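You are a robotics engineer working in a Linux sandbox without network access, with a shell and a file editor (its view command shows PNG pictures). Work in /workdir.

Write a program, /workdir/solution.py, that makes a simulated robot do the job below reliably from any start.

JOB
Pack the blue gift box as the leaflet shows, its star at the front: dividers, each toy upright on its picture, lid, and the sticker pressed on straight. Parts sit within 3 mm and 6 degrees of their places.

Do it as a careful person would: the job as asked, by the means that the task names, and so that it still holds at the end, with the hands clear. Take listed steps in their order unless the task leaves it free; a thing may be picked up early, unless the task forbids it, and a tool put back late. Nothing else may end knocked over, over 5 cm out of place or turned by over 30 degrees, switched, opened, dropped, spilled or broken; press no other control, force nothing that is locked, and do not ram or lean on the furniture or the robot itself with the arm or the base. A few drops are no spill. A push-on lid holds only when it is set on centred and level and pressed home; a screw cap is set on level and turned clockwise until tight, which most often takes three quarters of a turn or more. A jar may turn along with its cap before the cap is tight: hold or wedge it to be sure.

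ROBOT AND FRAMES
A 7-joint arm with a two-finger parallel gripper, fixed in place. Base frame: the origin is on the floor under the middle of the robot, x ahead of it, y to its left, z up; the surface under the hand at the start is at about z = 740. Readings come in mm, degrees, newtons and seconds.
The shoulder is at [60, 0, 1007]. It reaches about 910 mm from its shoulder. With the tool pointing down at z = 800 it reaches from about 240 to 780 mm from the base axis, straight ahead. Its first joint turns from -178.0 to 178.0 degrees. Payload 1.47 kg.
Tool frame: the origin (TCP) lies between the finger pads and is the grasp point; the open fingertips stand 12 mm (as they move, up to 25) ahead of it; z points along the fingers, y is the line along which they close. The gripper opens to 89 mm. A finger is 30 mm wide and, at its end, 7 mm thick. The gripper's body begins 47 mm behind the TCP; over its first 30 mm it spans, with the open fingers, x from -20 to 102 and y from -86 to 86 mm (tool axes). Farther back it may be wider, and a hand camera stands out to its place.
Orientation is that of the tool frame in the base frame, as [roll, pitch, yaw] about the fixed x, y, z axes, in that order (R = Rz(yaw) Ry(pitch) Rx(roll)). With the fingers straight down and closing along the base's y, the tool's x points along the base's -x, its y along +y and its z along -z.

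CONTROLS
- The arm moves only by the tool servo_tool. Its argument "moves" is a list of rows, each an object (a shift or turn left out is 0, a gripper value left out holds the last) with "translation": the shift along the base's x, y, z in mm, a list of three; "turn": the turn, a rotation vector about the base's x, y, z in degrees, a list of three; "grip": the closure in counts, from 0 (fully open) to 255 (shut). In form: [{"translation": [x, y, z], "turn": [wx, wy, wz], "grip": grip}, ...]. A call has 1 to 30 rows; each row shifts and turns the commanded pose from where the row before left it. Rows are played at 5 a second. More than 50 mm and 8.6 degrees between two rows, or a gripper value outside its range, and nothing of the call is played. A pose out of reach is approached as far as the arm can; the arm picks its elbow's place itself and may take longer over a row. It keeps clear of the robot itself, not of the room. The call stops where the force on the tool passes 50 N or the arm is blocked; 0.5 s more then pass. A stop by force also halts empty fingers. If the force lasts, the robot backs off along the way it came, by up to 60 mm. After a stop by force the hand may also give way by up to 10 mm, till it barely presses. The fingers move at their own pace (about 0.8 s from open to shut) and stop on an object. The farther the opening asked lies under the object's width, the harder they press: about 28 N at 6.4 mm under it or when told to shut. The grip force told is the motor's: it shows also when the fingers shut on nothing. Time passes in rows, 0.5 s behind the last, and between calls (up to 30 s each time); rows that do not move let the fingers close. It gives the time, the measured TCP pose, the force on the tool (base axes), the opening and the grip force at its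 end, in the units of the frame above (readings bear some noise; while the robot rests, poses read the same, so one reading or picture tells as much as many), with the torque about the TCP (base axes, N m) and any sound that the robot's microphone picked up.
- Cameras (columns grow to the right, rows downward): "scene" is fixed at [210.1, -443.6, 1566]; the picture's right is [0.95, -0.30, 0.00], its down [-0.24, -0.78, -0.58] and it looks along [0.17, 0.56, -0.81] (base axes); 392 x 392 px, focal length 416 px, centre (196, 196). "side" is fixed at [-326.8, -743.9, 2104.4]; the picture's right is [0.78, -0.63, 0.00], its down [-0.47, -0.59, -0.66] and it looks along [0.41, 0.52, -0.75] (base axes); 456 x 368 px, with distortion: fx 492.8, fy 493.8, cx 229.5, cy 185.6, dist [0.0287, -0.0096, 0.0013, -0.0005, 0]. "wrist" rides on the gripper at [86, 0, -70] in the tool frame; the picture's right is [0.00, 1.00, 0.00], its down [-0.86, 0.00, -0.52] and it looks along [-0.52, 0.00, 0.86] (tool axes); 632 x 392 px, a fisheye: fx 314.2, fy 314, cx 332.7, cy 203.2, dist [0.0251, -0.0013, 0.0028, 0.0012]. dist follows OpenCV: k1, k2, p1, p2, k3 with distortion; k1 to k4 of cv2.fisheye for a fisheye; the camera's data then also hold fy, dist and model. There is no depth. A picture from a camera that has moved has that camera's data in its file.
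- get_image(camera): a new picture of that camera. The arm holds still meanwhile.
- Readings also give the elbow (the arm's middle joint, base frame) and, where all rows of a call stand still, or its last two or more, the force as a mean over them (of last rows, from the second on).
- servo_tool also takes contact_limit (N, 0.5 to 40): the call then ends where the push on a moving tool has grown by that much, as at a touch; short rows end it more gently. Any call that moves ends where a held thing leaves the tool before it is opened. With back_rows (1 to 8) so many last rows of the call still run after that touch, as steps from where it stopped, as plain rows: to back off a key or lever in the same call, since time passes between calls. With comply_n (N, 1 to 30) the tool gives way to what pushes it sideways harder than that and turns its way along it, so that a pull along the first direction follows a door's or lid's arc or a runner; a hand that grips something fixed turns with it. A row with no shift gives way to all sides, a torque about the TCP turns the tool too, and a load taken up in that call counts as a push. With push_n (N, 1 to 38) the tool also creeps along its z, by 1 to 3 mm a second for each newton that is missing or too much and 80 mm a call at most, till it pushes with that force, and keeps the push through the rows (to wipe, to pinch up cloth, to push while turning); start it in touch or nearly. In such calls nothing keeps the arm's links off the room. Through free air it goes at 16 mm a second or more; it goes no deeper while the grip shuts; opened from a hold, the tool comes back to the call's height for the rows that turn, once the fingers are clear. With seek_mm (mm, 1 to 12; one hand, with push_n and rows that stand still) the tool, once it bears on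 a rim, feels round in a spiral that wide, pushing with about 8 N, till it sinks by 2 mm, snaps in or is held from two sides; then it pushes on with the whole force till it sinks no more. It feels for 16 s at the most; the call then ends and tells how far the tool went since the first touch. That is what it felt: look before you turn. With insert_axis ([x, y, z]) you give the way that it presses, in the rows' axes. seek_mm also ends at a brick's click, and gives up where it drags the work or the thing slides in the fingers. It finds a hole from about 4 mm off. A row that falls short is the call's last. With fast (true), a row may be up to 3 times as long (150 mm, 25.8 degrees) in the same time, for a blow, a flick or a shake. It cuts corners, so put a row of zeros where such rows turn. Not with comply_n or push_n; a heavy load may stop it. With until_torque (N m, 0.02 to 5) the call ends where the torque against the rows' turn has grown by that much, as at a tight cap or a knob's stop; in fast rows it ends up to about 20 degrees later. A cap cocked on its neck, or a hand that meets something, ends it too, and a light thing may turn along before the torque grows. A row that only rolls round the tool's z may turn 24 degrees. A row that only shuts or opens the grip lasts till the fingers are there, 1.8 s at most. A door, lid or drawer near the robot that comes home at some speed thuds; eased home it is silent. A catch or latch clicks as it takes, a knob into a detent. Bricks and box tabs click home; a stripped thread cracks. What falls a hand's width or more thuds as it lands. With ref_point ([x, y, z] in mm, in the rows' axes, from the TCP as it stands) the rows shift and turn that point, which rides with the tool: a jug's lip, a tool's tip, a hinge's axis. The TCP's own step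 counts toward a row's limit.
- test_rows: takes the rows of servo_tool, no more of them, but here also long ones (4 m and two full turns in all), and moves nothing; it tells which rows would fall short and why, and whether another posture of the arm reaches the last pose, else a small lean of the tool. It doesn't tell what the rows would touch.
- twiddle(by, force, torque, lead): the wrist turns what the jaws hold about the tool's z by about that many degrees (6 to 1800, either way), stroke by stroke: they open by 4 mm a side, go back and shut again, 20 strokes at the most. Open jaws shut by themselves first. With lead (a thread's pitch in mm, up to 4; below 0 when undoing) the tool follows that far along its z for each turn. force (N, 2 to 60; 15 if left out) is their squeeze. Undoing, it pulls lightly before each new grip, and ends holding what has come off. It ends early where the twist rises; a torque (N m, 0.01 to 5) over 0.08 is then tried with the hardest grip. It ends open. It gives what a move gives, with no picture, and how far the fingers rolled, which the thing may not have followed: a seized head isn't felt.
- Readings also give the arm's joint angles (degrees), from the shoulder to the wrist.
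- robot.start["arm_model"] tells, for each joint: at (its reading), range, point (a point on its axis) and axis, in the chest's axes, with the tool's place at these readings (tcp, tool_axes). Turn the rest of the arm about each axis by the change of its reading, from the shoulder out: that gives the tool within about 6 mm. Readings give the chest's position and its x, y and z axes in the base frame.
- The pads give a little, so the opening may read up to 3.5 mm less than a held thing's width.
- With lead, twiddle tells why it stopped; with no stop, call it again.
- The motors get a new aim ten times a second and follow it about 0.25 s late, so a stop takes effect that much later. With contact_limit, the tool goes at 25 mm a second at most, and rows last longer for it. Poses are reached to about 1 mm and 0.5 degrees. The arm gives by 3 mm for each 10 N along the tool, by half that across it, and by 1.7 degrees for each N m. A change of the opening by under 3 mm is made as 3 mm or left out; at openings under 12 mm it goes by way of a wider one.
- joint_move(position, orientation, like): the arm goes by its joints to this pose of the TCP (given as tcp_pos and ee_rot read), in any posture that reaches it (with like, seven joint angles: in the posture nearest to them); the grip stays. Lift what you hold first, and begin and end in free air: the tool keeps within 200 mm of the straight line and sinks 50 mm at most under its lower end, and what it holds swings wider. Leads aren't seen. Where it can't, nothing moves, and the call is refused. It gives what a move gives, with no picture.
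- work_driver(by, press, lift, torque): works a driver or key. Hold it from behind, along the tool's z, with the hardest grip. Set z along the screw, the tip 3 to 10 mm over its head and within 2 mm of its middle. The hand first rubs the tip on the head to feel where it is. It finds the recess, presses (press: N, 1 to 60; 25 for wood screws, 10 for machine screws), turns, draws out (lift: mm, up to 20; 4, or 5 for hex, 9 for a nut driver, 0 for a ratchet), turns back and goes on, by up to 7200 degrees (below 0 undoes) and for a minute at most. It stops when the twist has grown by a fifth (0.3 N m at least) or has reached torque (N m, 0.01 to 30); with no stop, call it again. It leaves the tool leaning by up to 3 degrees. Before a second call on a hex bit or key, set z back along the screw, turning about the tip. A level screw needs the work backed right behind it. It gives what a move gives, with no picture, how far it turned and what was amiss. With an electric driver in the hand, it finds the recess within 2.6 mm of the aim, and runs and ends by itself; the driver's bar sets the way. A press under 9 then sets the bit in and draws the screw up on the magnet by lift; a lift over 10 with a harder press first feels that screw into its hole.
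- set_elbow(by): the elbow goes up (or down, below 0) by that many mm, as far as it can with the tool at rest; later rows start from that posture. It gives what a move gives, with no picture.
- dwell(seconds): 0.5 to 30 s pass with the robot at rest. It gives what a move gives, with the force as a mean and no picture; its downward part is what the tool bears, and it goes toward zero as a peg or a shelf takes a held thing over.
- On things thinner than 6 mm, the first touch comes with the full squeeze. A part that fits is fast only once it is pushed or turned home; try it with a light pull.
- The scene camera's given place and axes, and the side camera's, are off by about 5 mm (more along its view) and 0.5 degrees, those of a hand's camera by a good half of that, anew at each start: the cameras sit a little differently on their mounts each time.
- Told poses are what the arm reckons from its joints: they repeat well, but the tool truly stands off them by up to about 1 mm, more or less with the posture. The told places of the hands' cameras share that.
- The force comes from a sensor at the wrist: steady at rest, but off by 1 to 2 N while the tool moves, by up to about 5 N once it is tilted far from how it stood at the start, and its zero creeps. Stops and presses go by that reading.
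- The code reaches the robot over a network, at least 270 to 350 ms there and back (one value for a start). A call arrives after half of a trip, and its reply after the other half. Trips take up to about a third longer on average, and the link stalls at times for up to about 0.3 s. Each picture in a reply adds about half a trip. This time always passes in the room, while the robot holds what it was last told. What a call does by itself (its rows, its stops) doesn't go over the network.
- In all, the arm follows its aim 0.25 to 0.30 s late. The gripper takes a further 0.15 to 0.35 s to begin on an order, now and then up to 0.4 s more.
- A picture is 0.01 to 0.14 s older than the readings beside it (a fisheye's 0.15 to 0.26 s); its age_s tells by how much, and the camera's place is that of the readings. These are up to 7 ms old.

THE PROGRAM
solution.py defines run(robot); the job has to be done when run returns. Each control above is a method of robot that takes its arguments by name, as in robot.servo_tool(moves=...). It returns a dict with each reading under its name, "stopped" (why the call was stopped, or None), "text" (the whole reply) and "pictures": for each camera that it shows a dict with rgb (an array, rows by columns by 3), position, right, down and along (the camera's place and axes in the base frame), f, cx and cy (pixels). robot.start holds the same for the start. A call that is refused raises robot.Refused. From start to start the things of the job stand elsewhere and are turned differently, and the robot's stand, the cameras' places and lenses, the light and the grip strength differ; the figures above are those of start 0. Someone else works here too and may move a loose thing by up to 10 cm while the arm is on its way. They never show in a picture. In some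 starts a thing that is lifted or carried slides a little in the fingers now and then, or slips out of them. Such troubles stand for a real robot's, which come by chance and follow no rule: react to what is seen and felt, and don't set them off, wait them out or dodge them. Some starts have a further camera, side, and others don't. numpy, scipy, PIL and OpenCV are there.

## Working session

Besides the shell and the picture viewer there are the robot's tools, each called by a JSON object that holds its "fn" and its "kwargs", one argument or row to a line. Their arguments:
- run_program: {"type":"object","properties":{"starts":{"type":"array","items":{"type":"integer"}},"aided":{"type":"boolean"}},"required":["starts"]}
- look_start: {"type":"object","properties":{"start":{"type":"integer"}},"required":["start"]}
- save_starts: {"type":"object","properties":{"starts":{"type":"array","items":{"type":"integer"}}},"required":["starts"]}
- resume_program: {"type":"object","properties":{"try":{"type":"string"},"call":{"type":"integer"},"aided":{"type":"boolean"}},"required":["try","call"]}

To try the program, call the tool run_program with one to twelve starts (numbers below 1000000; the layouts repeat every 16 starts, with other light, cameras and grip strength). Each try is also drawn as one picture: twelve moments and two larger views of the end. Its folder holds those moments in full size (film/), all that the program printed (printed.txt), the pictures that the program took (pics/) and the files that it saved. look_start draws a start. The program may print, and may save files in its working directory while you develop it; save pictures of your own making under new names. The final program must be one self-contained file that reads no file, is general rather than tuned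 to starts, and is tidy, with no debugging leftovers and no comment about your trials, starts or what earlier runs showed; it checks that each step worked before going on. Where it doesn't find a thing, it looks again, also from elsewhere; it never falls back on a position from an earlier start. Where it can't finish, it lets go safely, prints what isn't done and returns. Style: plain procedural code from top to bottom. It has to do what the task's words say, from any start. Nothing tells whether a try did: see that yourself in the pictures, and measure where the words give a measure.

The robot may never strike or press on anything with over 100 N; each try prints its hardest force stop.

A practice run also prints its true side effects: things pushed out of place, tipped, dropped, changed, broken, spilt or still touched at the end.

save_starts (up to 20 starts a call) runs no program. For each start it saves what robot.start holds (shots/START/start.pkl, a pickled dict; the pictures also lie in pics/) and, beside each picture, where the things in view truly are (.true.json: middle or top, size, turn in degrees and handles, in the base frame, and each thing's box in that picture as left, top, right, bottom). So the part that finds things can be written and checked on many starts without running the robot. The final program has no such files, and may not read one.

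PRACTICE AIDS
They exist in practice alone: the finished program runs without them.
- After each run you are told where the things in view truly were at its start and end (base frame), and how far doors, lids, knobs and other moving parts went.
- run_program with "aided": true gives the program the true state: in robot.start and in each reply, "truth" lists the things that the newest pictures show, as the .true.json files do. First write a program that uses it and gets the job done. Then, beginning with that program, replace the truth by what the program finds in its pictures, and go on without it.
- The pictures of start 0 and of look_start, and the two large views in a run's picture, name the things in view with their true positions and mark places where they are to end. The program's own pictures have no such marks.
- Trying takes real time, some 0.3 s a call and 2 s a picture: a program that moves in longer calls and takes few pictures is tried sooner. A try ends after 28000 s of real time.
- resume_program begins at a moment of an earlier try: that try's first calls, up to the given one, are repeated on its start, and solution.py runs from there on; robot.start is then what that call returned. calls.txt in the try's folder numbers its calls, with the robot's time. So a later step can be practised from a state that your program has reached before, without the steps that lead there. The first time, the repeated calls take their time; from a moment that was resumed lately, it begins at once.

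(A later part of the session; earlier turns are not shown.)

```bash
cd /workdir; cat src/d_move.py src/e_plan.py
```

```text
# ---------------------------------------------------------------- moving

def pointing(yaw, pitch=0.0):
    """Tool axes with the fingers down and the camera looking toward yaw; pitch raises its gaze."""
    return about_z(yaw) @ turn([0, -pitch, 0]) @ np.diag([-1.0, 1.0, -1.0])


def bearing(place):
    return heading(place - SHOULDER)


def polar(angle, radius, height):
    return np.append(SHOULDER[:2], W['table'] + height) + about_z(angle)[:, 0] * radius


def camera_at(place, height, axes):
    """The tool pose that has the camera at a height straight above a place."""
    return np.append(place[:2], W['table'] + height) - axes @ (CAMERA[0] + W['mount'][:3]), axes


def overhead(place, height, offset, pitch):
    """A tool pose from which the camera gazes at a place; offset is its yaw against the bearing."""
    axes = pointing(bearing(place) + offset, pitch)
    gaze = axes @ CAMERA[1][:, 2]
    return camera_at(place + gaze * (height - 30) / gaze[2], height, axes)


def tips_at(place, axes, width):
    """The tool pose that has the fingertips at a place."""
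    return place - tip_reach(width) * axes[:, 2], axes


def roll(pose):
    """About what the last joint reads at a tool pose."""
    return wrap(bearing(pose[0]) - heading(pose[1][:, 1]) - 90)


def easy_yaw(place, yaw):
    """Of yaw and its opposite, the one that keeps the last joint nearer its middle."""
    return yaw + 180 * (abs(roll((place, pointing(yaw)))) > 90)


def stretch(pose):
    """How far the wrist is from the shoulder at a tool pose."""
    along = pose[1][:, 2]
    flange = pose[0] - 247 * along - SHOULDER
    return np.linalg.norm(flange - 76 * unit(flange - along * (flange @ along)))


def reachable(pose):
    """The pose, drawn in toward the robot as far as the arm needs."""
    while stretch(pose) > 638:
        pose = pose[0] - 3 * about_z(bearing(pose[0]))[:, 0], pose[1]
    return pose


def note(reply, asked=None):
    """Keeps the readings and the pose that the arm is commanded to, and notices a lost load. True where nothing stopped."""
    pose = np.array(reply['tcp_pos'], float), Rotation.from_euler('xyz', reply['ee_rot'], True).as_matrix()
    arrived = asked and not reply['stopped'] and np.less(apart(pose, asked), (2.5, 1.5)).all()
    ARM.update(pose=pose, aim=asked if arrived else pose, width=reply['width'])
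    if LOAD and (ARM['width'] < LOAD['narrowest'] or 'left the tool' in str(reply['stopped'])):
        kind = LOAD['kind']
        W['seen'][kind] = upright(*outward(pose, LOAD['held'][0])[:2], 26)
        W['fallen'].add(kind)
        LOAD.clear()
        raise Trouble(f'the {kind} slipped out of the fingers')
    return not reply['stopped']


def follow(robot, poses, step, **limits):
    """Goes through the poses on straight lines, step mm to a row. True where nothing stopped the tool."""
    rows = []
    for start, end in zip([ARM['aim']] + poses, poses):
        shift = end[0] - start[0]
        spin = Rotation.from_matrix(end[1] @ start[1].T).as_rotvec(degrees=True)
        count = int(max(np.linalg.norm(shift) / step, np.linalg.norm(spin) / 8)) + 1
        rows += [{'translation': (shift / count).tolist(), 'turn': (spin / count).tolist()}] * count
    return all(note(robot.servo_tool(moves=rows[k:k + 30], **limits), poses[-1]) for k in range(0, len(rows), 30))


def move(robot, pose, step=45.0, **limits):
    return follow(robot, [pose], step, **limits)


def lift(robot, height, step=45.0, **limits):
    return move(robot, reachable(raised(ARM['aim'], height)), step, **limits)


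def grip(robot, opening):
    counts = np.interp(opening, [0, 6.1, 10.7, 22.1, 32.8, 44.1, 66.8, 88.8], [255, 240, 224, 192, 160, 128, 64, 0])
    note(robot.servo_tool(moves=[{'grip': round(float(counts))}]), ARM['aim'])


def open_to(robot, opening):
    """Sets the opening of fingers that hold nothing."""
    if not LOAD and abs(ARM['width'] - opening) > 2:
        grip(robot, opening)


def swing(robot, pose):
    """Goes by the joints, on an arc about the robot, and ends with the elbow up."""
    sweep = bearing(pose[0]) - bearing(ARM['pose'][0])
    legs = int(abs(sweep) / 75) + 1
    for leg in range(1, legs + 1):
        back = sweep * (leg / legs - 1)
        radius = np.hypot(*(pose[0] - SHOULDER)[:2]) if leg == legs else 430
        stop = polar(bearing(pose[0]) + back, radius, pose[0][2] - W['table']), about_z(back) @ pose[1]
        like = [bearing(stop[0]), 10, 0, 115, 0, 60, roll(stop)]
        angles = Rotation.from_matrix(stop[1]).as_euler('xyz', degrees=True)
        try:
            clear = note(robot.joint_move(position=stop[0].tolist(), orientation=angles.tolist(),
                                          like=[float(angle) for angle in like]), stop)
        except robot.Refused:
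            clear = move(robot, stop)
        require(clear, 'the arm met something on its way')


def carry(robot, pose):
    """Takes the load straight across, at a calm pace, and turns it the way that the last joint allows."""
    start, level = ARM['aim'], max(ARM['aim'][0][2], pose[0][2])
    spin = bearing(pose[0]) - bearing(start[0]) - roll(pose) + roll(start)
    legs = [(start[0] + share * (pose[0] - start[0]), about_z(spin * (share - 1)) @ pose[1]) for share in (1 / 3, 2 / 3, 1)]
    path = [reachable(raised(stop, level - stop[0][2])) for stop in [start] + legs]
    require(follow(robot, path, 25), 'the arm met something on its way')


def travel(robot, pose):
    """Goes to a pose above the things on the table."""
    distance, angle = apart(ARM['pose'], pose)
    if LOAD and (distance > 40 or angle > 20):
        carry(robot, pose)
    elif distance > 130 or angle > 45:
        level = W['table'] + 190
        if ARM['pose'][0][2] < level - 15:
            lift(robot, level - ARM['pose'][0][2])
        swing(robot, reachable(raised(pose, max(level - pose[0][2], 0))))
    require(move(robot, reachable(pose)), 'the arm met something on its way')


def look(robot):
    return make_view(robot.get_image(camera='wrist')['pictures']['wrist'], ARM['width'])


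def look_from(robot, pose):
    travel(robot, pose)
    return look(robot)


# ---------------------------------------------------------------- choosing a hold

def obstacles(kind, near):
    """Points on what stands about a place, apart from the thing of this kind, from its upper outlines down."""
    ring = np.array([about_z(angle)[:, 0] * 15 for angle in range(0, 360, 20)]) + 24 * UP
    shapes = {'box': np.vstack([frame_marks(88, 79), frame_marks(85, 76)]) + 62 * UP,
              'lid': np.vstack([frame_marks(45, 10) + 44 * UP, grid(range(-91, 92, 13), range(-81, 82, 9), (22,))]),
              'sticker': np.vstack([frame_marks(22, 28), grid(range(-56, 57, 14), range(-3, 108, 11))]),
              'leaflet': np.vstack([grid(range(-230, 231, 20), (0.3 * z - 150,), (z,)) for z in range(50, 301, 50)])}
    shapes.update({name: grid(np.linspace(-length / 2, length / 2, 40), (0,)) for name, (length, _, _) in DIVIDERS.items()})
    rack = grid(range(-48, 49, 12), (-17, -6, 6, 17), (-23,))
    tops = np.vstack([outward(pose, shapes.get(name, ring)) for name, pose in W['seen'].items() if name != kind]
                     + [outward(pose, rack) for name, pose in W['home'].items() if name in DIVIDERS])
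    points = np.vstack([tops - drop * UP for drop in range(0, 60, 12)])
    points = points[points[:, 2] > W['table'] + 4]
    return points[np.argsort(np.linalg.norm((points - near)[:, :2], axis=1))[:3000]]


def clearance(tool, opening, points):
    """How far the hand at a pose stays from the points; below zero where they are in its way."""
    x, y, z = inward(tool, points).T
    tip, half = tip_reach(opening), opening / 2
    parts = ((0, 15, half + 7, tip), (0, 15, half + 13, tip - 8), (0, 18, half + 28, tip - 38),
             (41, 61, 60 + 0.6 * half, -47), (0, 46, 46, -77))
    gaps = np.array([[abs(x - middle) - long, abs(y) - wide, z - front] for middle, long, wide, front in parts])
    return (np.linalg.norm(np.maximum(gaps, 0), axis=1) + np.minimum(gaps.max(1), 0)).min()


def awkwardness(tool, opening, around):
    """What speaks against a tool pose: things near the hand, and the limits of the arm."""
    gap = clearance(tool, opening, around)
    strain = max(205 - stretch(tool), stretch(raised(tool, 30)) - 638, 0)
    twist = max(abs(roll(tool)) - 150 + (180 - tilt(tool)) / 1.5, 0)
    return max(12 - gap, 0) ** 2 + 50 * max(1.5 - gap, 0) + 3 * strain + strain ** 2 / 3 + 20 * twist + abs(roll(tool)) / 30


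def steep_enough(axes):
    return axes[2, 2] < -0.56 and PITCHES[0] <= -np.degrees(np.arcsin(axes[2, 0])) <= PITCHES[1]


def backed(tool, distance):
    """The tool pose a distance higher up, in the plane between the fingers."""
    return tool[0] + distance * unit(UP - tool[1][:, 1] * tool[1][2, 1]), tool[1]


def tip_height(tool, opening):
    """The height of the fingertips' lowest corner."""
    return outward(tool, grid((-15, 15), (-opening / 2 - 7, opening / 2 + 7), (tip_reach(opening),)))[:, 2].min()


def kept_above(tool, opening, level):
    return backed(tool, max(level - tip_height(tool, opening), 0) / np.sqrt(1 - tool[1][2, 1] ** 2))


def bite(tool, width, points):
    """How far inside the outline of the pads the deepest of these points lies."""
    x, _, z = inward(tool, points).T
    return np.minimum(15 - abs(x), tip_reach(width) - z).max()


def toy_width(kind, low, high):
    return 2 * np.interp(np.arange(low, high), *np.array(TOYS[kind][0]).T, right=0).max()


def toy_grasp(kind, pose):
    """The grasp of a standing toy, and its opening, that keeps the hand clear of the neighbours and the arm at ease."""
    height = GRIP_HEIGHT.get(kind, 37.5)
    tips, width = pose[0] + (height - 26) * UP, toy_width(kind, height, 52)
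    around = obstacles(kind, tips)
    around = around[(around[:, 2] > tips[2] - 15) & (np.linalg.norm(around - tips, axis=1) < 220)]
    around = np.vstack([around, tips - 100 * UP])
    front = heading(W['seen']['box'][1][:, 0])
    options = []
    for yaw, pitch, lean, spare in product(range(0, 360, 15), (0, -7, 7, -14, 14, -21, 21, -28), (0, -6, 6), (14, 8)):
        grasp = tips_at(tips, pointing(front + yaw, pitch) @ turn([lean, 0, 0]), width)
        cost = awkwardness(grasp, width + spare, around) + abs(pitch) + 5 * abs(lean) - 5 * spare
        options.append(((grasp, width + spare), -cost))
    return ranked(options)[0][0]


def toy_holds(kind, pose):
    """The ways to take a toy that lies or leans, across its axis or from end to end: (path, opening, toy's pose, cost)."""
    pose = pose[0], about_z(heading(pose[1][:, 2])) @ turn([0, tilt(pose), 0])
    level = toy_foot(kind, pose) + 1
    for height, spin, slant in product((42, 26, 11), range(0, 360, 15), range(-180, 180, 10)):
        axes = pose[1] @ pointing(spin, slant)
        if steep_enough(axes) and (height - 26) * np.cos(np.radians(slant)) > -3:
            width, core = toy_width(kind, height - 12, height + 12), outward(pose, grid((0,), (0,), height - np.r_[20:33:2]))
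            stands = PITCHES[0] - 10 < slant < PITCHES[1] + 10
            for depth, spare in product((6, 12), (7, 14)):
                tool = kept_above(tips_at(core[3] + depth * axes[:, 2], axes, width), width + spare, level)
                depth = bite(tool, width, core)
                if depth > 3.5:
                    cost = 100 * (not stands) + max(abs(slant) - 50, 0) / 4 + 15 * (height != 42) - 4 * min(depth, 8) - 3 * spare
                    yield [backed(tool, 45), tool], width + spare, turned(pose, spin * UP), cost + (180 - tilt(tool)) / 4
    length = TOYS[kind][0][-1][0]
    middle = outward(pose, (0, 0, length / 2 - 26))
    for spin, side, aside in product(range(0, 360, 10), (90, -90), (0, -8, 8)):
        axes = pose[1] @ about_z(spin) @ turn([side, 0, 0])
        if steep_enough(axes):
            tool = kept_above(tips_at(middle + axes @ [aside, 0, 9], axes, length), length + 10, level)
            if bite(tool, length, outward(pose, [(0, 0, length - 26)])) > 4:
                yield [backed(tool, 45), tool], length + 10, pose, 120 + abs(aside) + (180 - tilt(tool)) / 4


def scoop(edge, along, twist, side, pitch):
    """The path on which the fingers get a divider's edge between them and raise it by twist; and that edge's pose then."""
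    risen = compose(turned(nudged(edge, -36 * np.eye(6)[2]), [twist, 0, 0]), (36 * UP, np.eye(3)))
    axes = risen[1] @ pointing(side, pitch)
    entry = tips_at(outward(edge, (along, 0, 0)) - risen[1] @ [0, 0.13 * twist, 11], axes, 3)
    return [(entry[0] + 35 * risen[1][:, 2], axes), entry, tips_at(outward(risen, (along, 0, -12)), axes, 3)], risen


def divider_holds(pose):
    """The ways to take a divider, by its faces at either edge or across its width: (path, opening, its pose, cost)."""
    for along, side, pitch in product((0, -25, 25, -50, 50), (0, 180), range(-45, 46, 15)):
        cost = abs(along) / 2 + abs(pitch) / 2
        for upper, twist in product((True, False), range(-45, 46, 15)):
            edge = pose if upper else other_edge(pose)
            path, risen = scoop(edge, along, twist, side, pitch)
            opening = 16 + abs(twist) / 4.5
            if steep_enough(path[1][1]) and tilt(risen) <= tilt(edge) + 1 and tip_height(path[1], opening) > W['table'] + 1:
                yield path, opening, risen if upper else other_edge(risen), cost + abs(twist) / 2 + 200 * (not upper)
        for face, twist in product((90, -90), range(-20, 21, 10)):
            axes = pose[1] @ turn([face + twist, 0, 0]) @ pointing(side, pitch)
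            if steep_enough(axes):
                tips = outward(pose, (along, 0, -18)) + (1.5 + 0.32 * abs(twist)) * axes[:, 2]
                tool = kept_above(tips_at(tips, axes, 36), 40, W['table'] - 0.3)
                edges = [outward(pose, grid(along + np.r_[-15:16:3], (0,), (z,))) for z in (0, -36)]
                if min(bite(tool, 36, points) for points in edges) > 0.5:
                    deeper = kept_above(backed(tool, -3.5), 40, W['table'] - 0.3)
                    yield [backed(tool, 30), tool, deeper], 46, pose, cost + 70 + 3 * abs(twist)


def best_hold(holds, around):
    """Of the holds, the one that suits hand and arm best: (path, opening, the thing's pose, clearance), or None."""
    rated = [((path, opening, pose, clearance(path[1], opening, around)), -cost - awkwardness(path[1], opening, around))
             for path, opening, pose, cost in holds]
    return ranked(rated)[0][0] if rated else None
```

```bash
cd /workdir; cat src/e_steps.py
```

```text
# ---------------------------------------------------------------- finding things

def survey(robot, radius, side):
    """Pictures all round the front of the robot, looking along the arc to one side."""
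    open_to(robot, 89)
    angles = sorted(range(-40, 111, 30), reverse=bool(bearing(ARM['pose'][0]) > 35))
    return [look_from(robot, (polar(angle, radius, 315), pointing(angle + 90 * side, -10))) for angle in angles]


def views_about(robot, place, height):
    open_to(robot, 89)
    return [look_from(robot, overhead(place, height, offset, -8)) for offset in (90, 0, -90)]


def outlooks(robot, kind):
    """Ever wider sets of pictures: about the place where a thing was last seen, then of the whole table."""
    yield views_about(robot, W['seen'][kind][0], 320) if kind in W['seen'] else W['survey']
    for radius, side in ((430, -1), (560, 1)):
        W['survey'] = survey(robot, radius, side)
        yield W['survey']


def footprints(kind):
    """The ground that other things cover, where kind is not to be sought."""
    return [(pose, FOOTPRINTS[name]) for name, pose in W['seen'].items() if name in FOOTPRINTS and name != kind
            and not (name in DIVIDERS and within_box(pose[0]))]


def guesses(robot, kind):
    """Places to try for a thing: where it was last seen, then what more and more pictures show."""
    if kind in W['seen'] and kind not in W['fallen']:
        yield W['seen'][kind]
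    elif kind in DIVIDERS and kind in W['home']:
        yield W['home'][kind]
    if kind in ('box', 'sticker'):
        for views in outlooks(robot, kind):
            yield from [pose for pose, _ in seek(views, kind, footprints(kind))[:2]]
    else:
        yield recover(robot, kind)


def locate(robot, kind, stand, opening):
    """Finds a thing and ends with the hand at stand(pose) above it. Gives its pose as seen from there, and the view."""
    for pose in guesses(robot, kind):
        open_to(robot, opening)
        for _ in range(3):
            guess = pose
            view = look_from(robot, stand(guess))
            pose = refit([view], kind, guess, STANDING, 16)
            if pose is None:
                break
            if np.less_equal(apart(pose, guess), (6, 4)).all():
                W['fallen'].discard(kind)
                return pose, view
    raise Trouble(f'the {kind} was not found')


def study_table(robot):
    """Finds everything. The box is measured from all sides and felt, and with it the camera's mount."""
    W['survey'] = survey(robot, 430, -1)
    for box in guesses(robot, 'box'):
        views = [look_from(robot, overhead(box[0], *stand)) for stand in
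                 ((260, -60, 0), (230, -90, -30), (260, -180, 0), (340, -180, 0), (330, -270, -30), (260, -300, 0))]
        box, agreement, _ = fit_edges(views, box_edges, box, (15, 15, 5, 0, 0, 5, 4, 4, 4, 0.4, 0.4, 0.4), 16)
        W['mount'] = np.zeros(6)
        if agreement > 0.75:
            box = raised(box, press(robot, outward(box, (0, 0, 4)), heading(box[1][:, 0]), 4, 80))
            box, _, _ = fit_edges(views, box_edges, box, (15, 15, 0, 0, 0, 5, 4, 4, 4, 0.4, 0.4, 0.4), 16)
            W['table'] = box[0][2]
            W['seen']['box'], W['cells'] = read_floor(views + W['survey'], box)
            break
    require('box' in W['seen'], 'the box was not found')
    W['seen']['leaflet'] = nudged(scan(views + W['survey'], 'leaflet', 1)[0][0], 150 * np.eye(6)[1])
    for kind in ['lid', 'sticker', *TOYS, *DIVIDERS]:
        found = [(pose, score - max(np.linalg.norm(pose[0] - box[0]) - 500, 0) / 1000)
                 for pose, score in seek(W['survey'] + (views if kind in TOYS else []), kind, footprints(kind))]
        if found:
            W['seen'][kind] = W['home'][kind] = ranked(found)[0][0]


def front_kept(box):
    """A new pose of the box, with the front that is nearest to the last one."""
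    return box[0], box[1] @ about_z(180 * (box[1][:, 0] @ W['seen']['box'][1][:, 0] < 0))


def keep_box(box):
    """Notes a new pose of the box. What is packed goes along."""
    shift = compose(front_kept(box), inverse(W['seen']['box']))
    W['seen'].update({kind: compose(shift, pose) for kind, pose in W['seen'].items() if within_box(pose[0])})


def find_box(robot):
    keep_box(locate(robot, 'box', lambda box: overhead(box[0], 250, -180, 0), 89)[0])


def box_stayed(view):
    """Notes the box's pose in a view. True where it is about where it was."""
    last = W['seen']['box']
    box = refit([view], 'box', last, STANDING, 16)
    if box:
        keep_box(box)
    return bool(box) and apart(box, last)[0] < 5


def holds(robot, check, *arguments):
    """Makes a check by touch. Where it fails the box may have been moved, so that is found anew for a second one."""
    if check(robot, *arguments):
        return True
    find_box(robot)
    return check(robot, *arguments)


def in_box(x, y, z, yaw):
    """A place in the box's frame, turned by yaw or its opposite, whichever suits the arm."""
    box = W['seen']['box']
    front = heading(box[1][:, 0])
    return np.array([x, y, z], float), about_z(easy_yaw(outward(box, (x, y, z)), front + yaw) - front)


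# ---------------------------------------------------------------- taking and placing

def from_above(place, grasp):
    """For an upright thing at a place: its pose once the fingers have squared it, and the path to the grasp."""
    across = grasp[1][:, 1]
    along = unit(np.cross(across, UP))
    place = place - across * (across @ (place - grasp[0]))
    return (place, np.array([along, across, np.cross(along, across)]).T), [raised(grasp, 28), grasp]


def seize(robot, kind, pose, path, narrowest):
    """Goes along a path and grips the thing, which then has this pose."""
    opening = ARM['width']
    travel(robot, raised(path[0], 32))
    move(robot, path[0])
    if not follow(robot, path[1:], 5, contact_limit=6):
        require(apart(ARM['pose'], path[-1])[0] < 4.5, f'the fingers met something at the {kind}')
        lift(robot, 1.5)
    grip(robot, 0)
    require(narrowest < ARM['width'] < opening - 3, f'the fingers missed the {kind}')
    LOAD.update(kind=kind, narrowest=narrowest, source=ARM['aim'], held=compose(inverse(ARM['aim']), pose))


def take(robot, kind, pose, path, narrowest):
    seize(robot, kind, pose, path, narrowest)
    lift(robot, 30, 8)
    lift(robot, 52, 20)


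def let_go(robot, wider):
    LOAD.clear()
    open_to(robot, ARM['width'] + wider)
    lift(robot, 28, 10)
    lift(robot, 50)


def sink(robot, pose):
    """Lowers the tool to a pose and on until it bears. Gives how far above the pose it stopped."""
    if move(robot, raised(pose, 6), 3, contact_limit=5):
        move(robot, raised(pose, -6), 1.5, contact_limit=5)
    return ARM['pose'][0][2] - pose[0][2]


def free_hand(robot):
    """Sets a load down where it was taken, and leaves the hand above the things. It keeps the sticker."""
    if LOAD.get('kind') == 'sticker':
        lift(robot, 60, 5)
        return
    if LOAD:
        source = LOAD['source']
        lift(robot, max(source[0][2] + 75 - ARM['pose'][0][2], 0), 15)
        travel(robot, raised(source, 75))
        sink(robot, source)
    let_go(robot, 10)


def goal(place):
    """The tool pose that has the load at a place in the box's frame."""
    return compose(compose(W['seen']['box'], place), inverse(LOAD['held']))


def measure_load(view):
    """Corrects the pose of the load in the tool's frame."""
    if LOAD['kind'] not in TOYS:
        spread = (6, 2, 6, 4, 4, 3) if LOAD['kind'] == 'lid' else (6, 1, 0, 0, 0, 0)
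        pose = refit([view], LOAD['kind'], compose(view['tool'], LOAD['held']), spread, 24)
        if pose:
            LOAD['held'] = compose(inverse(view['tool']), pose)


def line_up(robot, place, hover):
    """Hovers above a place in the box's frame, and measures from there the load and, unless that hides it, the box."""
    for _ in range(4):
        before = goal(place)
        view = look_from(robot, raised(before, hover))
        measure_load(view)
        box = W['seen']['box'] if LOAD['kind'] == 'lid' else refit([view], 'box', W['seen']['box'], STANDING, 16)
        if box is None:
            find_box(robot)
        else:
            keep_box(box)
            if apart(goal(place), before)[0] < 12:
                return
    raise Trouble('the box would not stay in place')


def press(robot, place, yaw, force, hover):
    """Presses on a place with the shut fingertips, from a height and back. Gives how far above it they stopped."""
    pose = tips_at(place, pointing(easy_yaw(place, yaw)), 0)
    open_to(robot, 0)
    travel(robot, raised(pose, hover))
    if move(robot, raised(pose, 3), 5, contact_limit=force):
        move(robot, raised(pose, -4 - force * 0.35), 1, contact_limit=force)
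    height = ARM['pose'][0][2] - pose[0][2]
    lift(robot, hover - height)
    return height


# ---------------------------------------------------------------- dividers

def divider_grasp(pose):
    return tips_at(pose[0] - 13 * UP, pointing(easy_yaw(pose[0], heading(pose[1][:, 0])), -12), 3)


def slip_between_walls(robot, place):
    """Dips the divider's near end into the box, leads it to the wall and levels it. True where it is between the walls."""
    corner = np.array([-DIVIDERS[LOAD['kind']][0] / 2, 0, -36])

    def dipped(gap, height, slope):
        axes = turn([0, -slope, 0])
        return goal(compose(place, (corner + [gap, 0, height] - axes @ corner, axes)))

    move(robot, dipped(2.5, 66, 4))
    return follow(robot, [dipped(2.5, 50, 4), dipped(-0.7, 50, 4), dipped(-1.9, 50, 0)], 1.5, contact_limit=5)


def divider_seated(robot, kind, place):
    """Presses near both ends of a divider's place. True where its top edge is felt there."""
    top = compose(W['seen']['box'], place)
    spots = outward(top, grid((27 - DIVIDERS[kind][0] / 2, DIVIDERS[kind][0] / 2 - 27), (0,)))
    return max(abs(press(robot, spot, heading(top[1][:, 0]), 6, 45)) for spot in spots) < 3


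def slide_down(robot, place):
    """Lowers the divider from between the walls into its guides. True where it went down."""
    for aside in (0, 0, 0.8, -0.8):
        view = look(robot)
        measure_load(view)
        if not box_stayed(view):
            break
        aim = goal(nudged(place, np.array([0, aside, 0, 0, 0, 0])))
        move(robot, raised(aim, 43), 3, contact_limit=5)
        height = sink(robot, aim)
        if height < 7:
            return True
        lift(robot, 50 - height, 5)
    return False


def fit_divider(robot, kind):
    pose, _ = locate(robot, kind, lambda guess: raised(divider_grasp(guess), 90), 20)
    W['seen'][kind] = pose
    if abs(pose[0][2] - W['table'] - 41) < 0.5 and not within_box(pose[0]):
        W['home'][kind] = pose
    take(robot, kind, *from_above(pose[0], divider_grasp(pose)), 1.5)
    x, y, yaw = DIVIDERS[kind][2]
    place = in_box(x, y, 40, yaw)
    for _ in range(3):
        line_up(robot, place, 92)
        if slip_between_walls(robot, place) and slide_down(robot, place):
            W['seen'][kind] = compose(W['seen']['box'], place)
            let_go(robot, 10)
            require(holds(robot, divider_seated, kind, place), f'the {kind} is not down in its guides')
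            return
        lift(robot, 40, 10)
    raise Trouble(f'the {kind} would not go in')


# ---------------------------------------------------------------- toys

def find_toy(robot, kind):
    """Looks straight down on a toy. Gives the way from where it stands to its place in the box."""
    def stand(guess):
        return camera_at(guess[0], 210, pointing(heading(toy_grasp(kind, guess)[0][1][:, 1]) - 90, -15))

    pose, view = locate(robot, kind, stand, 60)
    if within_box(pose[0]) and not box_stayed(view):
        find_box(robot)
    W['seen'][kind] = pose
    return outward(W['seen']['box'], (*W['cells'][kind], 30)) - pose[0]


def toy_place(kind):
    """A toy's place in the box. The fingers close along a wall, and in a corner they lean away from the other."""
    x, y = W['cells'][kind]
    place = in_box(x, y, 30, 0 if 76 - abs(y) > 85 - abs(x) else 90)
    lean = np.clip(toy_width(kind, GRIP_HEIGHT.get(kind, 37.5), 52) / 2 - 10.5, 0, 5) if x and y else 0
    axes = turn([0, -np.sign(x) * lean, 0])
    return place[0] - 26 * UP + 26 * axes[:, 2], axes @ place[1]


def settle_toy(robot, kind):
    """Lets a toy go in its cell. Where it stands off its picture, takes it in the same way and moves it by that much."""
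    for left in (2, 1, 0):
        release, box = ARM['aim'], W['seen']['box']
        W['seen'][kind] = compose(box, (np.array([*W['cells'][kind], 30]), np.eye(3)))
        let_go(robot, 8)
        opening = ARM['width']
        way = find_toy(robot, kind)
        if not (left and 1.6 < np.linalg.norm(way) < 6 and apart(box, W['seen']['box'])[0] < 4):
            break
        open_to(robot, opening)
        seize(robot, kind, *from_above(W['seen'][kind][0], release), 6)
        lift(robot, 6, 3)
        sink(robot, (release[0] + way, release[1]))
    require(np.linalg.norm(way) < 2.3, f'the {kind} is not on its picture')


def pack_toy(robot, kind):
    if np.linalg.norm(find_toy(robot, kind)) < 2.3:
        return
    grasp, opening = toy_grasp(kind, W['seen'][kind])
    open_to(robot, opening)
    take(robot, kind, *from_above(W['seen'][kind][0], grasp), 6)
    place = toy_place(kind)
    for _ in range(2):
        line_up(robot, place, 85)
        move(robot, raised(goal(place), 62))
        height = sink(robot, goal(place))
        if height < 8:
            return settle_toy(robot, kind)
        lift(robot, 70 - height, 10)
    raise Trouble(f'the {kind} would not go in')


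# ---------------------------------------------------------------- lid

def lid_grasp(pose):
    """The grasp across the bow's knot, leaning as far as the arm's reach needs."""
    yaw = easy_yaw(pose[0], heading(pose[1][:, 0]))
    for pitch in range(0, -36, -5):
        grasp = tips_at(outward(pose, (0, 0, 25.5 + 15 * np.sin(np.radians(-pitch)))), pointing(yaw, pitch), 19)
        if stretch(raised(grasp, 30)) < 638:
            break
    return grasp


def lid_seated(robot):
    """Presses on the bow's knot, harder if need be. True where the lid is right down."""
    box = W['seen']['box']
    return any(abs(press(robot, outward(box, (0, 0, 83)), heading(box[1][:, 0]), force, 35)) < 1.5 for force in (20, 36))


def press_lid(robot):
    require(holds(robot, lid_seated), 'the lid is not right down')


def close_lid(robot):
    if 'lid' in W['fallen']:
        recover(robot, 'lid')
        for kind in W['cells']:
            persist(robot, pack_toy, kind)
    find_box(robot)
    pose, _ = locate(robot, 'lid', lambda guess: raised(lid_grasp(guess), 110), 36)
    W['seen']['lid'] = W['home']['lid'] = pose
    take(robot, 'lid', *from_above(pose[0], lid_grasp(pose)), 12)
    place = in_box(0, 0, 43, 0)
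    for aside in ((0, 0), (0, 0), (1, 1), (-1, -1), (1, -1), (-1, 1)):
        line_up(robot, place, 60)
        aim = goal(nudged(place, np.array([*aside, 0, 0, 0, 0])))
        move(robot, raised(aim, 30))
        height = sink(robot, aim)
        if height < 15:
            let_go(robot, 16)
            del W['seen']['lid']
            W['closed'] = True
            return
        lift(robot, 35 - height, 10)
    raise Trouble('the lid would not go on')


# ---------------------------------------------------------------- sticker

def pinch(frame, along, height, lean):
    """A tool pose with the fingertips over a frame's y axis, their faces across it, leaning to point along it."""
    return compose(frame, tips_at(np.array([0, along, height]), turn([lean, 0, 0]) @ pointing(W['flip']), 3))


def sticker_place(box):
    return compose(front_kept(box), (np.array([53, -47, 65.5]), np.eye(3)))


def over_feeder(sticker):
    """A stand above the sticker, with the hand that way round in which its last joint suits the feeder and the lid."""
    def strain(flip):
        at_feeder, at_lid = (abs(roll((pose[0], pose[1] @ pointing(flip))))
                             for pose in (sticker, sticker_place(W['seen']['box'])))
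        return max(at_feeder, at_lid - 30)

    W['flip'] = min((0, 180), key=strain)
    return pinch(sticker, -10, 85, 0)


def peel_sticker(robot):
    """Scoops the overhanging end up on one finger, pinches it and peels the sticker off its feeder."""
    sticker, _ = locate(robot, 'sticker', over_feeder, 32)
    W['seen']['sticker'] = sticker
    open_to(robot, 18)
    move(robot, pinch(sticker, -38, 40, 42))
    require(move(robot, pinch(sticker, -38, -2, 42), 5, contact_limit=8), 'the hand met something at the feeder')
    follow(robot, [pinch(sticker, -15.6, -2, 42), pinch(sticker, -13, 4, 42)], 2)
    grip(robot, 0)
    move(robot, pinch(sticker, -21, 36, 42), 3)
    follow(robot, [pinch(sticker, -21, 96, 42), pinch(sticker, -21, 110, 10)], 10)
    require(refit([look(robot)], 'sticker', sticker, STANDING, 8) is None, 'the sticker stayed on its feeder')
    LOAD.update(kind='sticker', narrowest=-1, held=(42 * UP, np.eye(3)))


def rolling_out(frame):
    """Tool poses that lay the hanging sticker down while its free edge stays in place."""
    slopes = np.radians([(80, 80), (65, 70), (45, 58), (20, 41), (0, 28), (0, -5)])
    return [pinch(frame, 26.6 - 18.7 * np.cos(pair).sum(), 8.5 + 18.7 * np.sin(pair).sum(), 10) for pair in slopes]


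def roll_out(robot):
    """Rolls the sticker out on the lid, anew where it lies off its place. Gives the frame in which it was laid."""
    seat = np.zeros(3), np.eye(3)
    for _ in range(4):
        keep_box(locate(robot, 'box', lambda box: raised(rolling_out(sticker_place(box))[0], 35), 0)[0])
        frame = compose(sticker_place(W['seen']['box']), seat)
        path = rolling_out(frame)
        if not box_stayed(look_from(robot, raised(path[0], 6))):
            continue
        follow(robot, path, 2, contact_limit=3)
        view = look(robot)
        if box_stayed(view):
            laid = refit([view], 'free end', sticker_place(W['seen']['box']), (5, 5, 0, 0, 0, 1), 10)
            if not laid or apart(laid, sticker_place(W['seen']['box']))[0] < 2.8:
                return frame
            seat = compose(inverse(laid), frame)
        follow(robot, path[-2::-1] + [raised(path[0], 10)], 1)
    raise Trouble('the sticker would not lie on its place')


def lay_sticker(robot):
    """Puts the sticker on the lid. One finger holds it down while the other comes off its glue."""
    if not LOAD:
        peel_sticker(robot)
    frame = roll_out(robot)
    LOAD.clear()
    grip(robot, 18)
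    follow(robot, [pinch(frame, -15, 3, 0), pinch(frame, -16, -8, 0)], 1.5, contact_limit=8)
    let_go(robot, 22)


def find_sticker(robot):
    """Looks down on the closed box. Gives the sticker's pose."""
    box, view = locate(robot, 'box', lambda guess: overhead(sticker_place(guess)[0], 220, -180, -15), 89)
    keep_box(box)
    sticker = refit([view], 'sticker', sticker_place(box), STANDING, 16)
    require(sticker, 'the sticker is not on the lid')
    return sticker


def press_sticker(robot):
    """Presses the sticker on all over, and tries the lid once more."""
    before = find_sticker(robot)
    for spot in outward(before, grid((-7, 7), (20, 7, -7, -20))):
        require(abs(press(robot, spot, heading(before[1][:, 0]), 12, 25)) < 3, 'the sticker was not felt')
    press_lid(robot)
    after = find_sticker(robot)
    require(apart(before, after)[0] < 12, 'the box moved under the fingers')
    return np.less(apart(after, sticker_place(W['seen']['box'])), (3, 6)).all()
```

```bash
cd /workdir; cat src/f_mend.py src/f_main.py; cat dev/dbg.py dev/drop.py dev/x4.py dev/x5.py dev/ed.py dev/show.sh dev/pp.py
```

```text
# ---------------------------------------------------------------- putting right what has fallen

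def likely_places(views, kind):
    """Where to look for a fallen thing: where the views show its colours, where it was last, and in the empty cells."""
    leaflet = [(W['seen']['leaflet'], FOOTPRINTS['leaflet'])]
    places = [pose[0] for pose, _ in scan(views, kind, 6 if kind in TOYS else 2, leaflet)]
    if kind in W['seen']:
        places.append(W['seen'][kind][0])
    if kind in TOYS:
        others = [pose[0] for name, pose in W['seen'].items() if name in TOYS and name != kind]
        cells = outward(W['seen']['box'], [(x, y, 30) for x, y in CELLS])
        places += [cell for cell in cells if all(np.linalg.norm(cell - other) > 20 for other in others)]
    return places


def search(robot, kind):
    """Finds a toy, a divider or the lid, however it lies."""
    found = []
    for views in outlooks(robot, kind):
        tried = []
        for guess, score in ranked(any_pose(views, kind, place) for place in likely_places(views, kind)):
            new = all(np.linalg.norm(guess[0] - place) > 20 for place in tried)
            if new and len(tried) < 3 and score > 0.12 and np.linalg.norm(guess[0] - SHOULDER) < 820:
                tried.append(guess[0])
                found = ranked(found + [any_pose(views_about(robot, guess[0], 240), kind, guess[0])])
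                if found[0][1] > 0.55:
                    return found[0][0]
    require(found and found[0][1] > 0.38, f'the {kind} was not found')
    return found[0][0]


def set_down(robot, tool, wider, margin=8):
    """Carries the load to a tool pose, lowers it until it bears and opens the fingers."""
    kind = LOAD['kind']
    travel(robot, raised(tool, 85))
    move(robot, raised(tool, 60))
    require(sink(robot, tool) < margin, f'the {kind} met something as it was set down')
    W['seen'][kind] = compose(tool, LOAD['held'])
    LOAD.clear()
    grip(robot, ARM['width'] + wider)


def put_back(robot):
    """Returns the load to where it stood at first."""
    home = W['home'][LOAD['kind']]
    around = obstacles(LOAD['kind'], home[0])
    tools = [compose(turned(home, yaw * UP), inverse(LOAD['held'])) for yaw in (0, 180)]
    set_down(robot, min(tools, key=lambda tool: awkwardness(tool, 0, around[around[:, 2] > home[0][2] + 5])), 12)
    let_go(robot, 0)


def toy_rest(kind):
    """The tool pose that stands the held toy on a free spot, or else lays it there so that the next hold can."""
    held, opening = LOAD['held'], ARM['width'] + 16
    slopes = {pitch: tilt(compose((UP, pointing(0, pitch)), held)) for pitch in range(PITCHES[0], PITCHES[1] + 1)}
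    stands = min(slopes.values()) < 12
    pitch = min(slopes, key=lambda pitch: abs(slopes[pitch] - 90 * (not stands)) + abs(pitch) / 20)
    homes = np.array([pose[0] for name, pose in W['home'].items() if name in TOYS])
    options = []
    for spot in np.unique((homes[:, None] + homes).reshape(-1, 3) / 2, axis=0):
        around = obstacles(kind, spot)
        crowding = max(60 - np.linalg.norm((around[0] - spot)[:2]), 0) ** 2 / 3
        for yaw in range(0, 360, 30):
            toy = spot, pointing(yaw, pitch) @ held[1]
            tool = compose(raised(toy, W['table'] - toy_foot(kind, toy)), inverse(held))
            tool = kept_above(tool, opening, W['table'])
            cost = awkwardness(tool, opening, around) + crowding + np.linalg.norm(spot - np.median(homes, 0)) / 5
            if not stands:
                cost += min(awkwardness(tips_at(spot - 16 * UP, pointing(heading(toy[1][:, 2]) + side, lean), 30), 40, around)
                            for side, lean in ((0, -45), (180, 45)))
            options.append((tool, -cost))
    return ranked(options)[0][0]


def right_toy(robot, kind, pose):
    """Takes a toy one step toward standing. True where it stands."""
    floor = W['table'] + 4 * within_box(pose[0])
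    pose = (pose[0], np.eye(3)) if tilt(pose) < 10 else pose
    gap = toy_foot(kind, pose) - floor
    W['seen'][kind] = pose = raised(pose, -gap * (gap < 5))
    if tilt(pose) > 0:
        hold = best_hold(toy_holds(kind, pose), obstacles(kind, pose[0]))
        require(hold, f'the {kind} lies where the hand cannot take it')
        path, opening, pose, _ = hold
        open_to(robot, opening)
        take(robot, kind, pose, path, 6)
        set_down(robot, toy_rest(kind), 16)
        let_go(robot, 0)
    return tilt(pose) == 0


def rake(robot, divider):
    """Drags a leaning divider away from what it leans on, so that it falls flat."""
    low, high = sorted(outward(divider, [(0, 0, 0), (0, 0, -36)]), key=lambda point: point[2])
    away = unit((low - high) * [1, 1, 0])
    tool = tips_at(high + 19 * away, pointing(easy_yaw(high, heading(away))), 0)
    open_to(robot, 0)
    travel(robot, raised(tool, 90))
    move(robot, raised(tool, low[2] - high[2]), 3, contact_limit=3)
    move(robot, (ARM['aim'][0] + 30 * away, tool[1]), 1.5, push_n=3)
    lift(robot, 90)


def lay_on_rim(robot, kind):
    """Lays the held divider across a corner of the box's rim, where a finger can get under its inner edge."""
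    by_faces = ARM['width'] < 10
    held = other_edge(LOAD['held']) if by_faces else LOAD['held']
    around = obstacles(kind, W['seen']['box'][0])
    options = []
    for x, y, face in product((-1, 1), repeat=3):
        inside = unit(np.array([-x, -y, 0.0]))
        rest = compose(W['seen']['box'], ([85 * x, 76 * y, 63.5] + 66 * inside,
                                          np.array([np.cross(face * UP, inside), face * UP, inside]).T))
        scoops = [scoop(rest, 0, -45 * face, side, 0) for side in (0, 180)]
        (_, entry, shut), risen = scoops[0]
        tool = compose(risen if by_faces else rest, inverse(held))
        cost = awkwardness(raised(tool, 20), 26, around) + min(awkwardness(path[1], 26, around) for path, _ in scoops)
        options.append(((tool, entry[0] - shut[0], risen[1][:, 2]), -cost - 1e6 * (tilt(tool) < 110)))
    tool, down, out = ranked(options)[0][0]
    set_down(robot, tool, 23 if by_faces else 10, 25)
    if by_faces:
        follow(robot, [(tool[0] + down, tool[1]), (tool[0] + down + 35 * out, tool[1])], 3, contact_limit=8)
    let_go(robot, 0)


def right_divider(robot, kind, pose):
    """Takes a divider one step toward standing in its rack. True where it stands."""
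    if tilt(pose) < 8 and abs(pose[1][2, 0]) < 0.03:
        height = pose[0][2] - W['table']
        W['seen'][kind] = upright(*pose[0][:2], 41 if abs(height - 41) < 3 else height, heading(pose[1][:, 0]))
        return True
    hold = best_hold(divider_holds(pose), obstacles(kind, pose[0]))
    if not hold or hold[3] < -2:
        rake(robot, pose)
        return False
    path, opening, pose, _ = hold
    open_to(robot, opening)
    take(robot, kind, pose, path, 1.5)
    if ARM['width'] < 10 and LOAD['held'][1][2, 2] < 0:
        put_back(robot)
        return True
    lay_on_rim(robot, kind)
    return False


def right_lid(robot, kind, pose):
    """Sets the lid back on the table, unless it lies there."""
    if tilt(pose) < 3 and pose[0][2] < W['table'] + 4:
        W['seen'][kind] = upright(*pose[0][:2], 0, heading(pose[1][:, 0]))
        return True
    require(tilt(pose) < 50, 'the lid lies where the hand cannot take it')
    on_lid = compose(inverse(W['home'][kind]), lid_grasp(W['home'][kind]))
    grasp = min((compose(turned(pose, yaw * UP), on_lid) for yaw in (0, 180)), key=lambda tool: abs(roll(tool)))
    open_to(robot, 40)
    take(robot, kind, pose, [backed(grasp, 28), grasp], 12)
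    put_back(robot)
    return True


def recover(robot, kind):
    """Finds a thing that no longer stands where it stood, and works on it until it stands. Gives its pose."""
    step = right_toy if kind in TOYS else right_divider if kind in DIVIDERS else right_lid
    W['fallen'].add(kind)
    if kind != 'lid':
        find_box(robot)
    for _ in range(6):
        W['seen'][kind] = search(robot, kind)
        if step(robot, kind, W['seen'][kind]):
            W['fallen'].remove(kind)
            return W['seen'][kind]
    raise Trouble(f'the {kind} could not be put right')


# ---------------------------------------------------------------- the job

def persist(robot, step, *arguments):
    """Does a step. Where it goes wrong, frees the hand and tries again."""
    for left in range(5, -1, -1):
        try:
            return step(robot, *arguments)
        except Trouble:
            try:
                free_hand(robot)
            except Trouble:
                let_go(robot, 10)
            if not left:
                raise


def run(robot):
    note(robot.start)
    to_do = ['dividers', 'toys', 'lid', 'sticker']
    try:
        persist(robot, study_table)
        for kind in DIVIDERS:
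            persist(robot, fit_divider, kind)
        to_do.remove('dividers')
        # The second round finds any toy that was pushed off its picture in the meantime.
        for kind in 2 * list(W['cells']):
            persist(robot, pack_toy, kind)
        to_do.remove('toys')
        persist(robot, close_lid)
        persist(robot, press_lid)
        to_do.remove('lid')
        persist(robot, lay_sticker)
        require(persist(robot, press_sticker), 'the sticker is not straight on its place')
        print('The gift box is packed.')
    except Trouble as trouble:
        print(f'Not done: {", ".join(to_do)}, because {trouble}.')


# ======== practice wrapper
import pickle, sys, time
np.set_printoptions(precision=1, suppress=True, linewidth=200)
_LOG = open('log.txt', 'w'); _N = {'pic': 0, 'call': 0, 'truth': [], 'all': {}}
def _log(*a): print(*a, file=_LOG, flush=True)
def _p(pose): return None if pose is None else f"{pose[0]} {Rotation.from_matrix(pose[1]).as_euler('xyz', degrees=True)}"
def _chain():
    f = sys._getframe(2); o = []
    while f and f.f_code.co_name not in ('run', '_run'):
        if f.f_code.co_name[0] not in '<_' and f.f_code.co_name not in ('follow', 'g', 'look', 'look_from', 'persist'): o.append(f.f_code.co_name)
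        f = f.f_back
    return '<'.join(o[:3])
def _nm(k): return ('long' if DIVIDERS[k][0] > 160 else 'short') + ' divider' if k in DIVIDERS else k.replace('free end', 'sticker')
def _held():
    T = [t for t in _N['truth'] if LOAD and _nm(LOAD['kind']) in t['name']]
    if not T: return ''
    t = min(T, key=lambda t: np.linalg.norm(t['centre'] - outward(ARM['pose'], (0, 0, 30))))
    return f"HELD {t['name']} {inward(ARM['pose'], t['centre'])} tilt {t['tilt']} w {ARM['width']}"
class _Spy:
    def __init__(s, r): s.r = r; s.start = r.start; s.Refused = r.Refused
    def __getattr__(s, n):
        def call(**k):
            _N['call'] += 1
            try: r = getattr(s.r, n)(**k)
            except s.r.Refused as e:
                _N['call'] -= 1; _log('  REFUSED', n, str(e)[:160], k if n == 'joint_move' else ''); raise
            if n == 'get_image':
                name = f"p{_N['pic']:03d}"; _N['pic'] += 1; _N['truth'] = r.get('truth', [])
                pickle.dump(dict(r, p=ARM['pose'][0], R=ARM['pose'][1], width=ARM['width'], W={k: v for k, v in W.items() if k != 'survey'}, LOAD=dict(LOAD), call=_N['call']), open(name + '.pkl', 'wb'))
                _log(f"#{_N['call']} {name}", _chain(), _held())
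            else:
                snd = [l for l in r['text'].split('\n') if 'sound' in l or 'heard' in l]
                _log(f" #{_N['call']} {r['time_s']:.0f}s", _chain(), r['tcp_pos'], 'F', r['contact_force'], 'w', r['width'], 'q', [int(a) for a in r['joint angles']], *(['STOP', r['stopped'][15:50]] if r['stopped'] else []), *snd)
                if snd or (r['stopped'] and 'contact_limit' not in k): print('!', _N['call'], _chain(), LOAD.get('kind'), round(r['tcp_pos'][2]), (r['stopped'] or '')[15:45], *snd)
            return r
        return call
def _wrap(name, fmt):
    if name not in globals(): return
    f = globals()[name]
    def g(*a, **k):
        r = f(*a, **k); _log('   ', name, fmt(r, *a)); return r
    globals()[name] = g
def _tr(kind, pose):
    t = [t for t in _N['truth'] if _nm(kind) in t['name']]
    if not t or pose is None: return ''
    t = min(t, key=lambda t: np.linalg.norm(t['centre'] - pose[0])); return f"TRUE {t['centre']} {t['yaw']} tilt {t['tilt']}"
def _rel(kind):
    b = [t for t in _N['truth'] if 'gift box' in t['name']]; t = [t for t in _N['truth'] if kind in t['name']]
    if not b or not t: return None
    box = W['seen']['box']
    return box[1].T @ (np.array(t[0]['centre']) - b[0]['centre'])
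_wrap('refit', lambda r, v, kind, pose, *a: f"{kind} {_p(r)} d {None if r is None else inward(pose, r[0])} q {_N.get('q', 0):.2f} {_tr(kind, r or pose)}")
_wrap('measure_load', lambda r, v: f"{LOAD['kind']} {_p(LOAD['held'])}")
_wrap('seek', lambda r, v, kind, *a: f"{kind} {[(p[0][:2].round().tolist(), round(float(q), 2)) for p, q in r[:3]]}")
_wrap('study_table', lambda r, *a: f"{W['mount']} {_p(W['seen']['box'])} {list(W['cells'])}")
_wrap('find_toy', lambda r, robot, kind: f"{kind} {(r := np.linalg.norm(r)):.1f} " + (f"ERR {inward(W['seen']['box'], W['seen'][kind][0])[:2] - W['cells'][kind]} true {None if _rel(kind) is None else _rel(kind)[:2] - W['cells'][kind]}" if r < 30 else ''))
for _n in ('sink', 'press'): _wrap(_n, lambda r, *a: f'{r:.1f}')
for _n in ('slip_between_walls', 'divider_seated', 'lid_seated'): _wrap(_n, lambda r, *a: r)
for _n in ('fit_edges', 'fit_toy'):
    def _g(*a, _f=globals()[_n], **k):
        r = _f(*a, **k); _N['q'] = r[1]; return r
    globals()[_n] = _g
def _sticker(r, *a):
    t = [t for t in _N['truth'] if 'sticker' in t['name']]; b = [t for t in _N['truth'] if 'lid' in t['name']]; R = W['seen']['box'][1]
    if t and b: print('sticker true', (R.T @ (np.array(t[0]['centre']) - b[0]['centre']) - [53, -47, 0])[:2], int(wrap(t[0]['yaw'] - heading(R[:, 0])).round()), t[0]['foot_top_z'], 'lid', b[0]['foot_top_z'], 'flip', W['flip'], 'lays', _N.get('lays'))
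_wrap('press_sticker', _sticker)
def _rf(v, kind, pose, *a, _f=refit):
    r = _f(v, kind, pose, *a)
    if kind == 'free end' or kind == 'sticker' and W['closed'] and within_box(pose[0]): _N.setdefault('lays', []).append(r and inward(pose, r[0])[:2].round(1).tolist())
    return r
refit = _rf
def _toys(robot, _f=close_lid):
    if 'said' not in _N:
        _N['said'] = 1; print('toys', ' '.join(f"{k[:4]} {v}" for k, v in _N['all'].items()), 'table', round(W['table'], 1))
    return _f(robot)
close_lid = _toys
def _ft(robot, kind, _f=find_toy):
    r = _f(robot, kind); e = _rel(kind)
    if 1.6 < np.linalg.norm(r) < 8: print('A', kind, f"{np.linalg.norm(r):.1f}/{np.nan if e is None else np.linalg.norm(e[:2] - W['cells'][kind]):.1f}")
    _N['all'][kind] = f"{np.linalg.norm(r):.1f}/{np.nan if e is None else np.linalg.norm(e[:2] - W['cells'][kind]):.1f}"
    return r
find_toy = _ft
def _se(robot, kind, _f=search):
    P = _f(robot, kind); c = outward(P, (0, 0, -18 if kind in DIVIDERS else 22 if kind == 'lid' else 0))
    t = min([t for t in _N['truth'] if _nm(kind) in t['name']], key=lambda t: np.linalg.norm(t['centre'] - c), default=None)
    print('S', _N['call'], kind, 'box' * int(within_box(c)), f"z{c[2] - W['table']:.0f} t{tilt(P):.0f}", t and f"e{np.linalg.norm(t['centre'] - c):.0f} t{t['tilt']}")
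    return P
search = _se
def _bh(holds, around, _f=best_hold):
    h = _f(holds, around)
    if h: print(f" H c{h[3]:.0f} o{h[1]:.0f} lean{180 - tilt(h[0][1]):.0f} z{compose(inverse(h[0][1]), h[2])[1][2, 2]:.1f}")
    return h
best_hold = _bh
_wrap('any_pose', lambda r, v, kind, place: f"{kind} {place} -> {_p(r[0])} {r[1]:.2f}")
def _init(s, text):
    Exception.__init__(s, text); print('T', _N['call'], text); _log('TROUBLE', text)
Trouble.__init__ = _init
_run = run
def run(robot):
    t = time.process_time()
    try: _run(_Spy(robot))
    except Trouble as e: print("GAVE UP", e)
    except SystemExit: pass
    finally: print('cpu', round(time.process_time() - t), 'pics', _N['pic'])


# ======== practice: forced drops
_DONE = set()
def carry(robot, pose, _f=carry):
    kind = LOAD['kind']
    if 'rng' not in globals(): globals()['rng'] = np.random.default_rng(int(robot.start['pictures']['wrist']['rgb'].sum()))
    if kind in _DONE or kind not in DROP or kind in W['fallen'] or kind == 'sticker': return _f(robot, pose)
    _DONE.add(kind)
    if rng.uniform() > CHANCE: return _f(robot, pose)
    start = ARM['aim']; part = rng.uniform(0.05, 1.0) ** 0.8
    spin = bearing(pose[0]) - bearing(start[0]) - roll(pose) + roll(start)
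    rel = Rotation.from_matrix(about_z(-spin) @ pose[1] @ start[1].T).as_rotvec(degrees=True)
    mid = start[0] + part * (pose[0] - start[0]), turn(np.append(rng.normal(0, 8 if kind in TOYS else 2, 2), 0)) @ about_z(spin * part) @ turn(rel * part) @ start[1]
    d = unit(pose[0] - start[0]) * 20
    _f(robot, (mid[0] - 3 * d, mid[1]))
    robot.servo_tool(moves=[{'translation': d.tolist(), 'grip': 60}] * 5)
    note(robot.servo_tool(moves=[{'grip': 255}]))
DROP = list(TOYS); CHANCE = 0.6
def close_lid(robot): raise SystemExit
DROP = list(DIVIDERS); CHANCE = 1.0
def pack_toy(robot, kind): raise SystemExit
import glob
def sub(a, b, files='/workdir/src/*.py'):
    hits=[f for f in sorted(glob.glob(files)) for _ in range(open(f).read().count(a))]
    if len(hits)!=1: print('!! FAILED', len(hits), repr(a[:70])); return
    s=open(hits[0]).read(); open(hits[0],'w').write(s.replace(a,b))
def redef(name, text):
    """replace a top-level function (text '' removes it)"""
    import re
    for f in sorted(glob.glob('/workdir/src/*.py')):
        s=open(f).read(); m=re.search(r'^def %s\(.*?(?=^\S|\Z)'%name, s.replace('\ndef %s('%name,'\ndef %s('%name), re.S|re.M)
        i=s.find('\ndef %s('%name)
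        if i<0: continue
        m=re.search(r'\n\n\n(?=\S)', s[i+1:]); j=i+1+m.start() if m else len(s.rstrip('\n'))
        s=s[:i+1]+text.strip('\n')+s[j:] if text else s[:i-2]+s[j:]
        open(f,'w').write(s); return
    print('!! NO DEF', name)
show () 
{ 
    grep -n "" runs/$1/log.txt | sed -E 's/ q \[[^]]*\]//; s/ +/ /g; s/\[ /[/g' | awk -v a="#$2 " -v n=$3 'index($0,a)&&!f{f=1} f&&n-->0' | cut -c1-${4:-165};
    echo
}
from lib import *
# usage: pp.py run call [call...]: the first picture at or after each call
run=sys.argv[1]; L=[(int(l[1:].split()[0]),p) for p,l in piclog(run)]; O=[]
for c in sys.argv[2:]:
    c,p=[x for x in L if x[0]>=int(c)][0]; im=pickle.load(open(f'/workdir/runs/{run}/{p}.pkl','rb'))['pictures']['wrist']['rgb'].copy(); cv2.putText(im,f'{c} {p}',(5,20),0,.6,(255,255,0),2); O.append(im)
mont(O,2 if len(O)<5 else 3,1 if len(O)<5 else 0.7)
```

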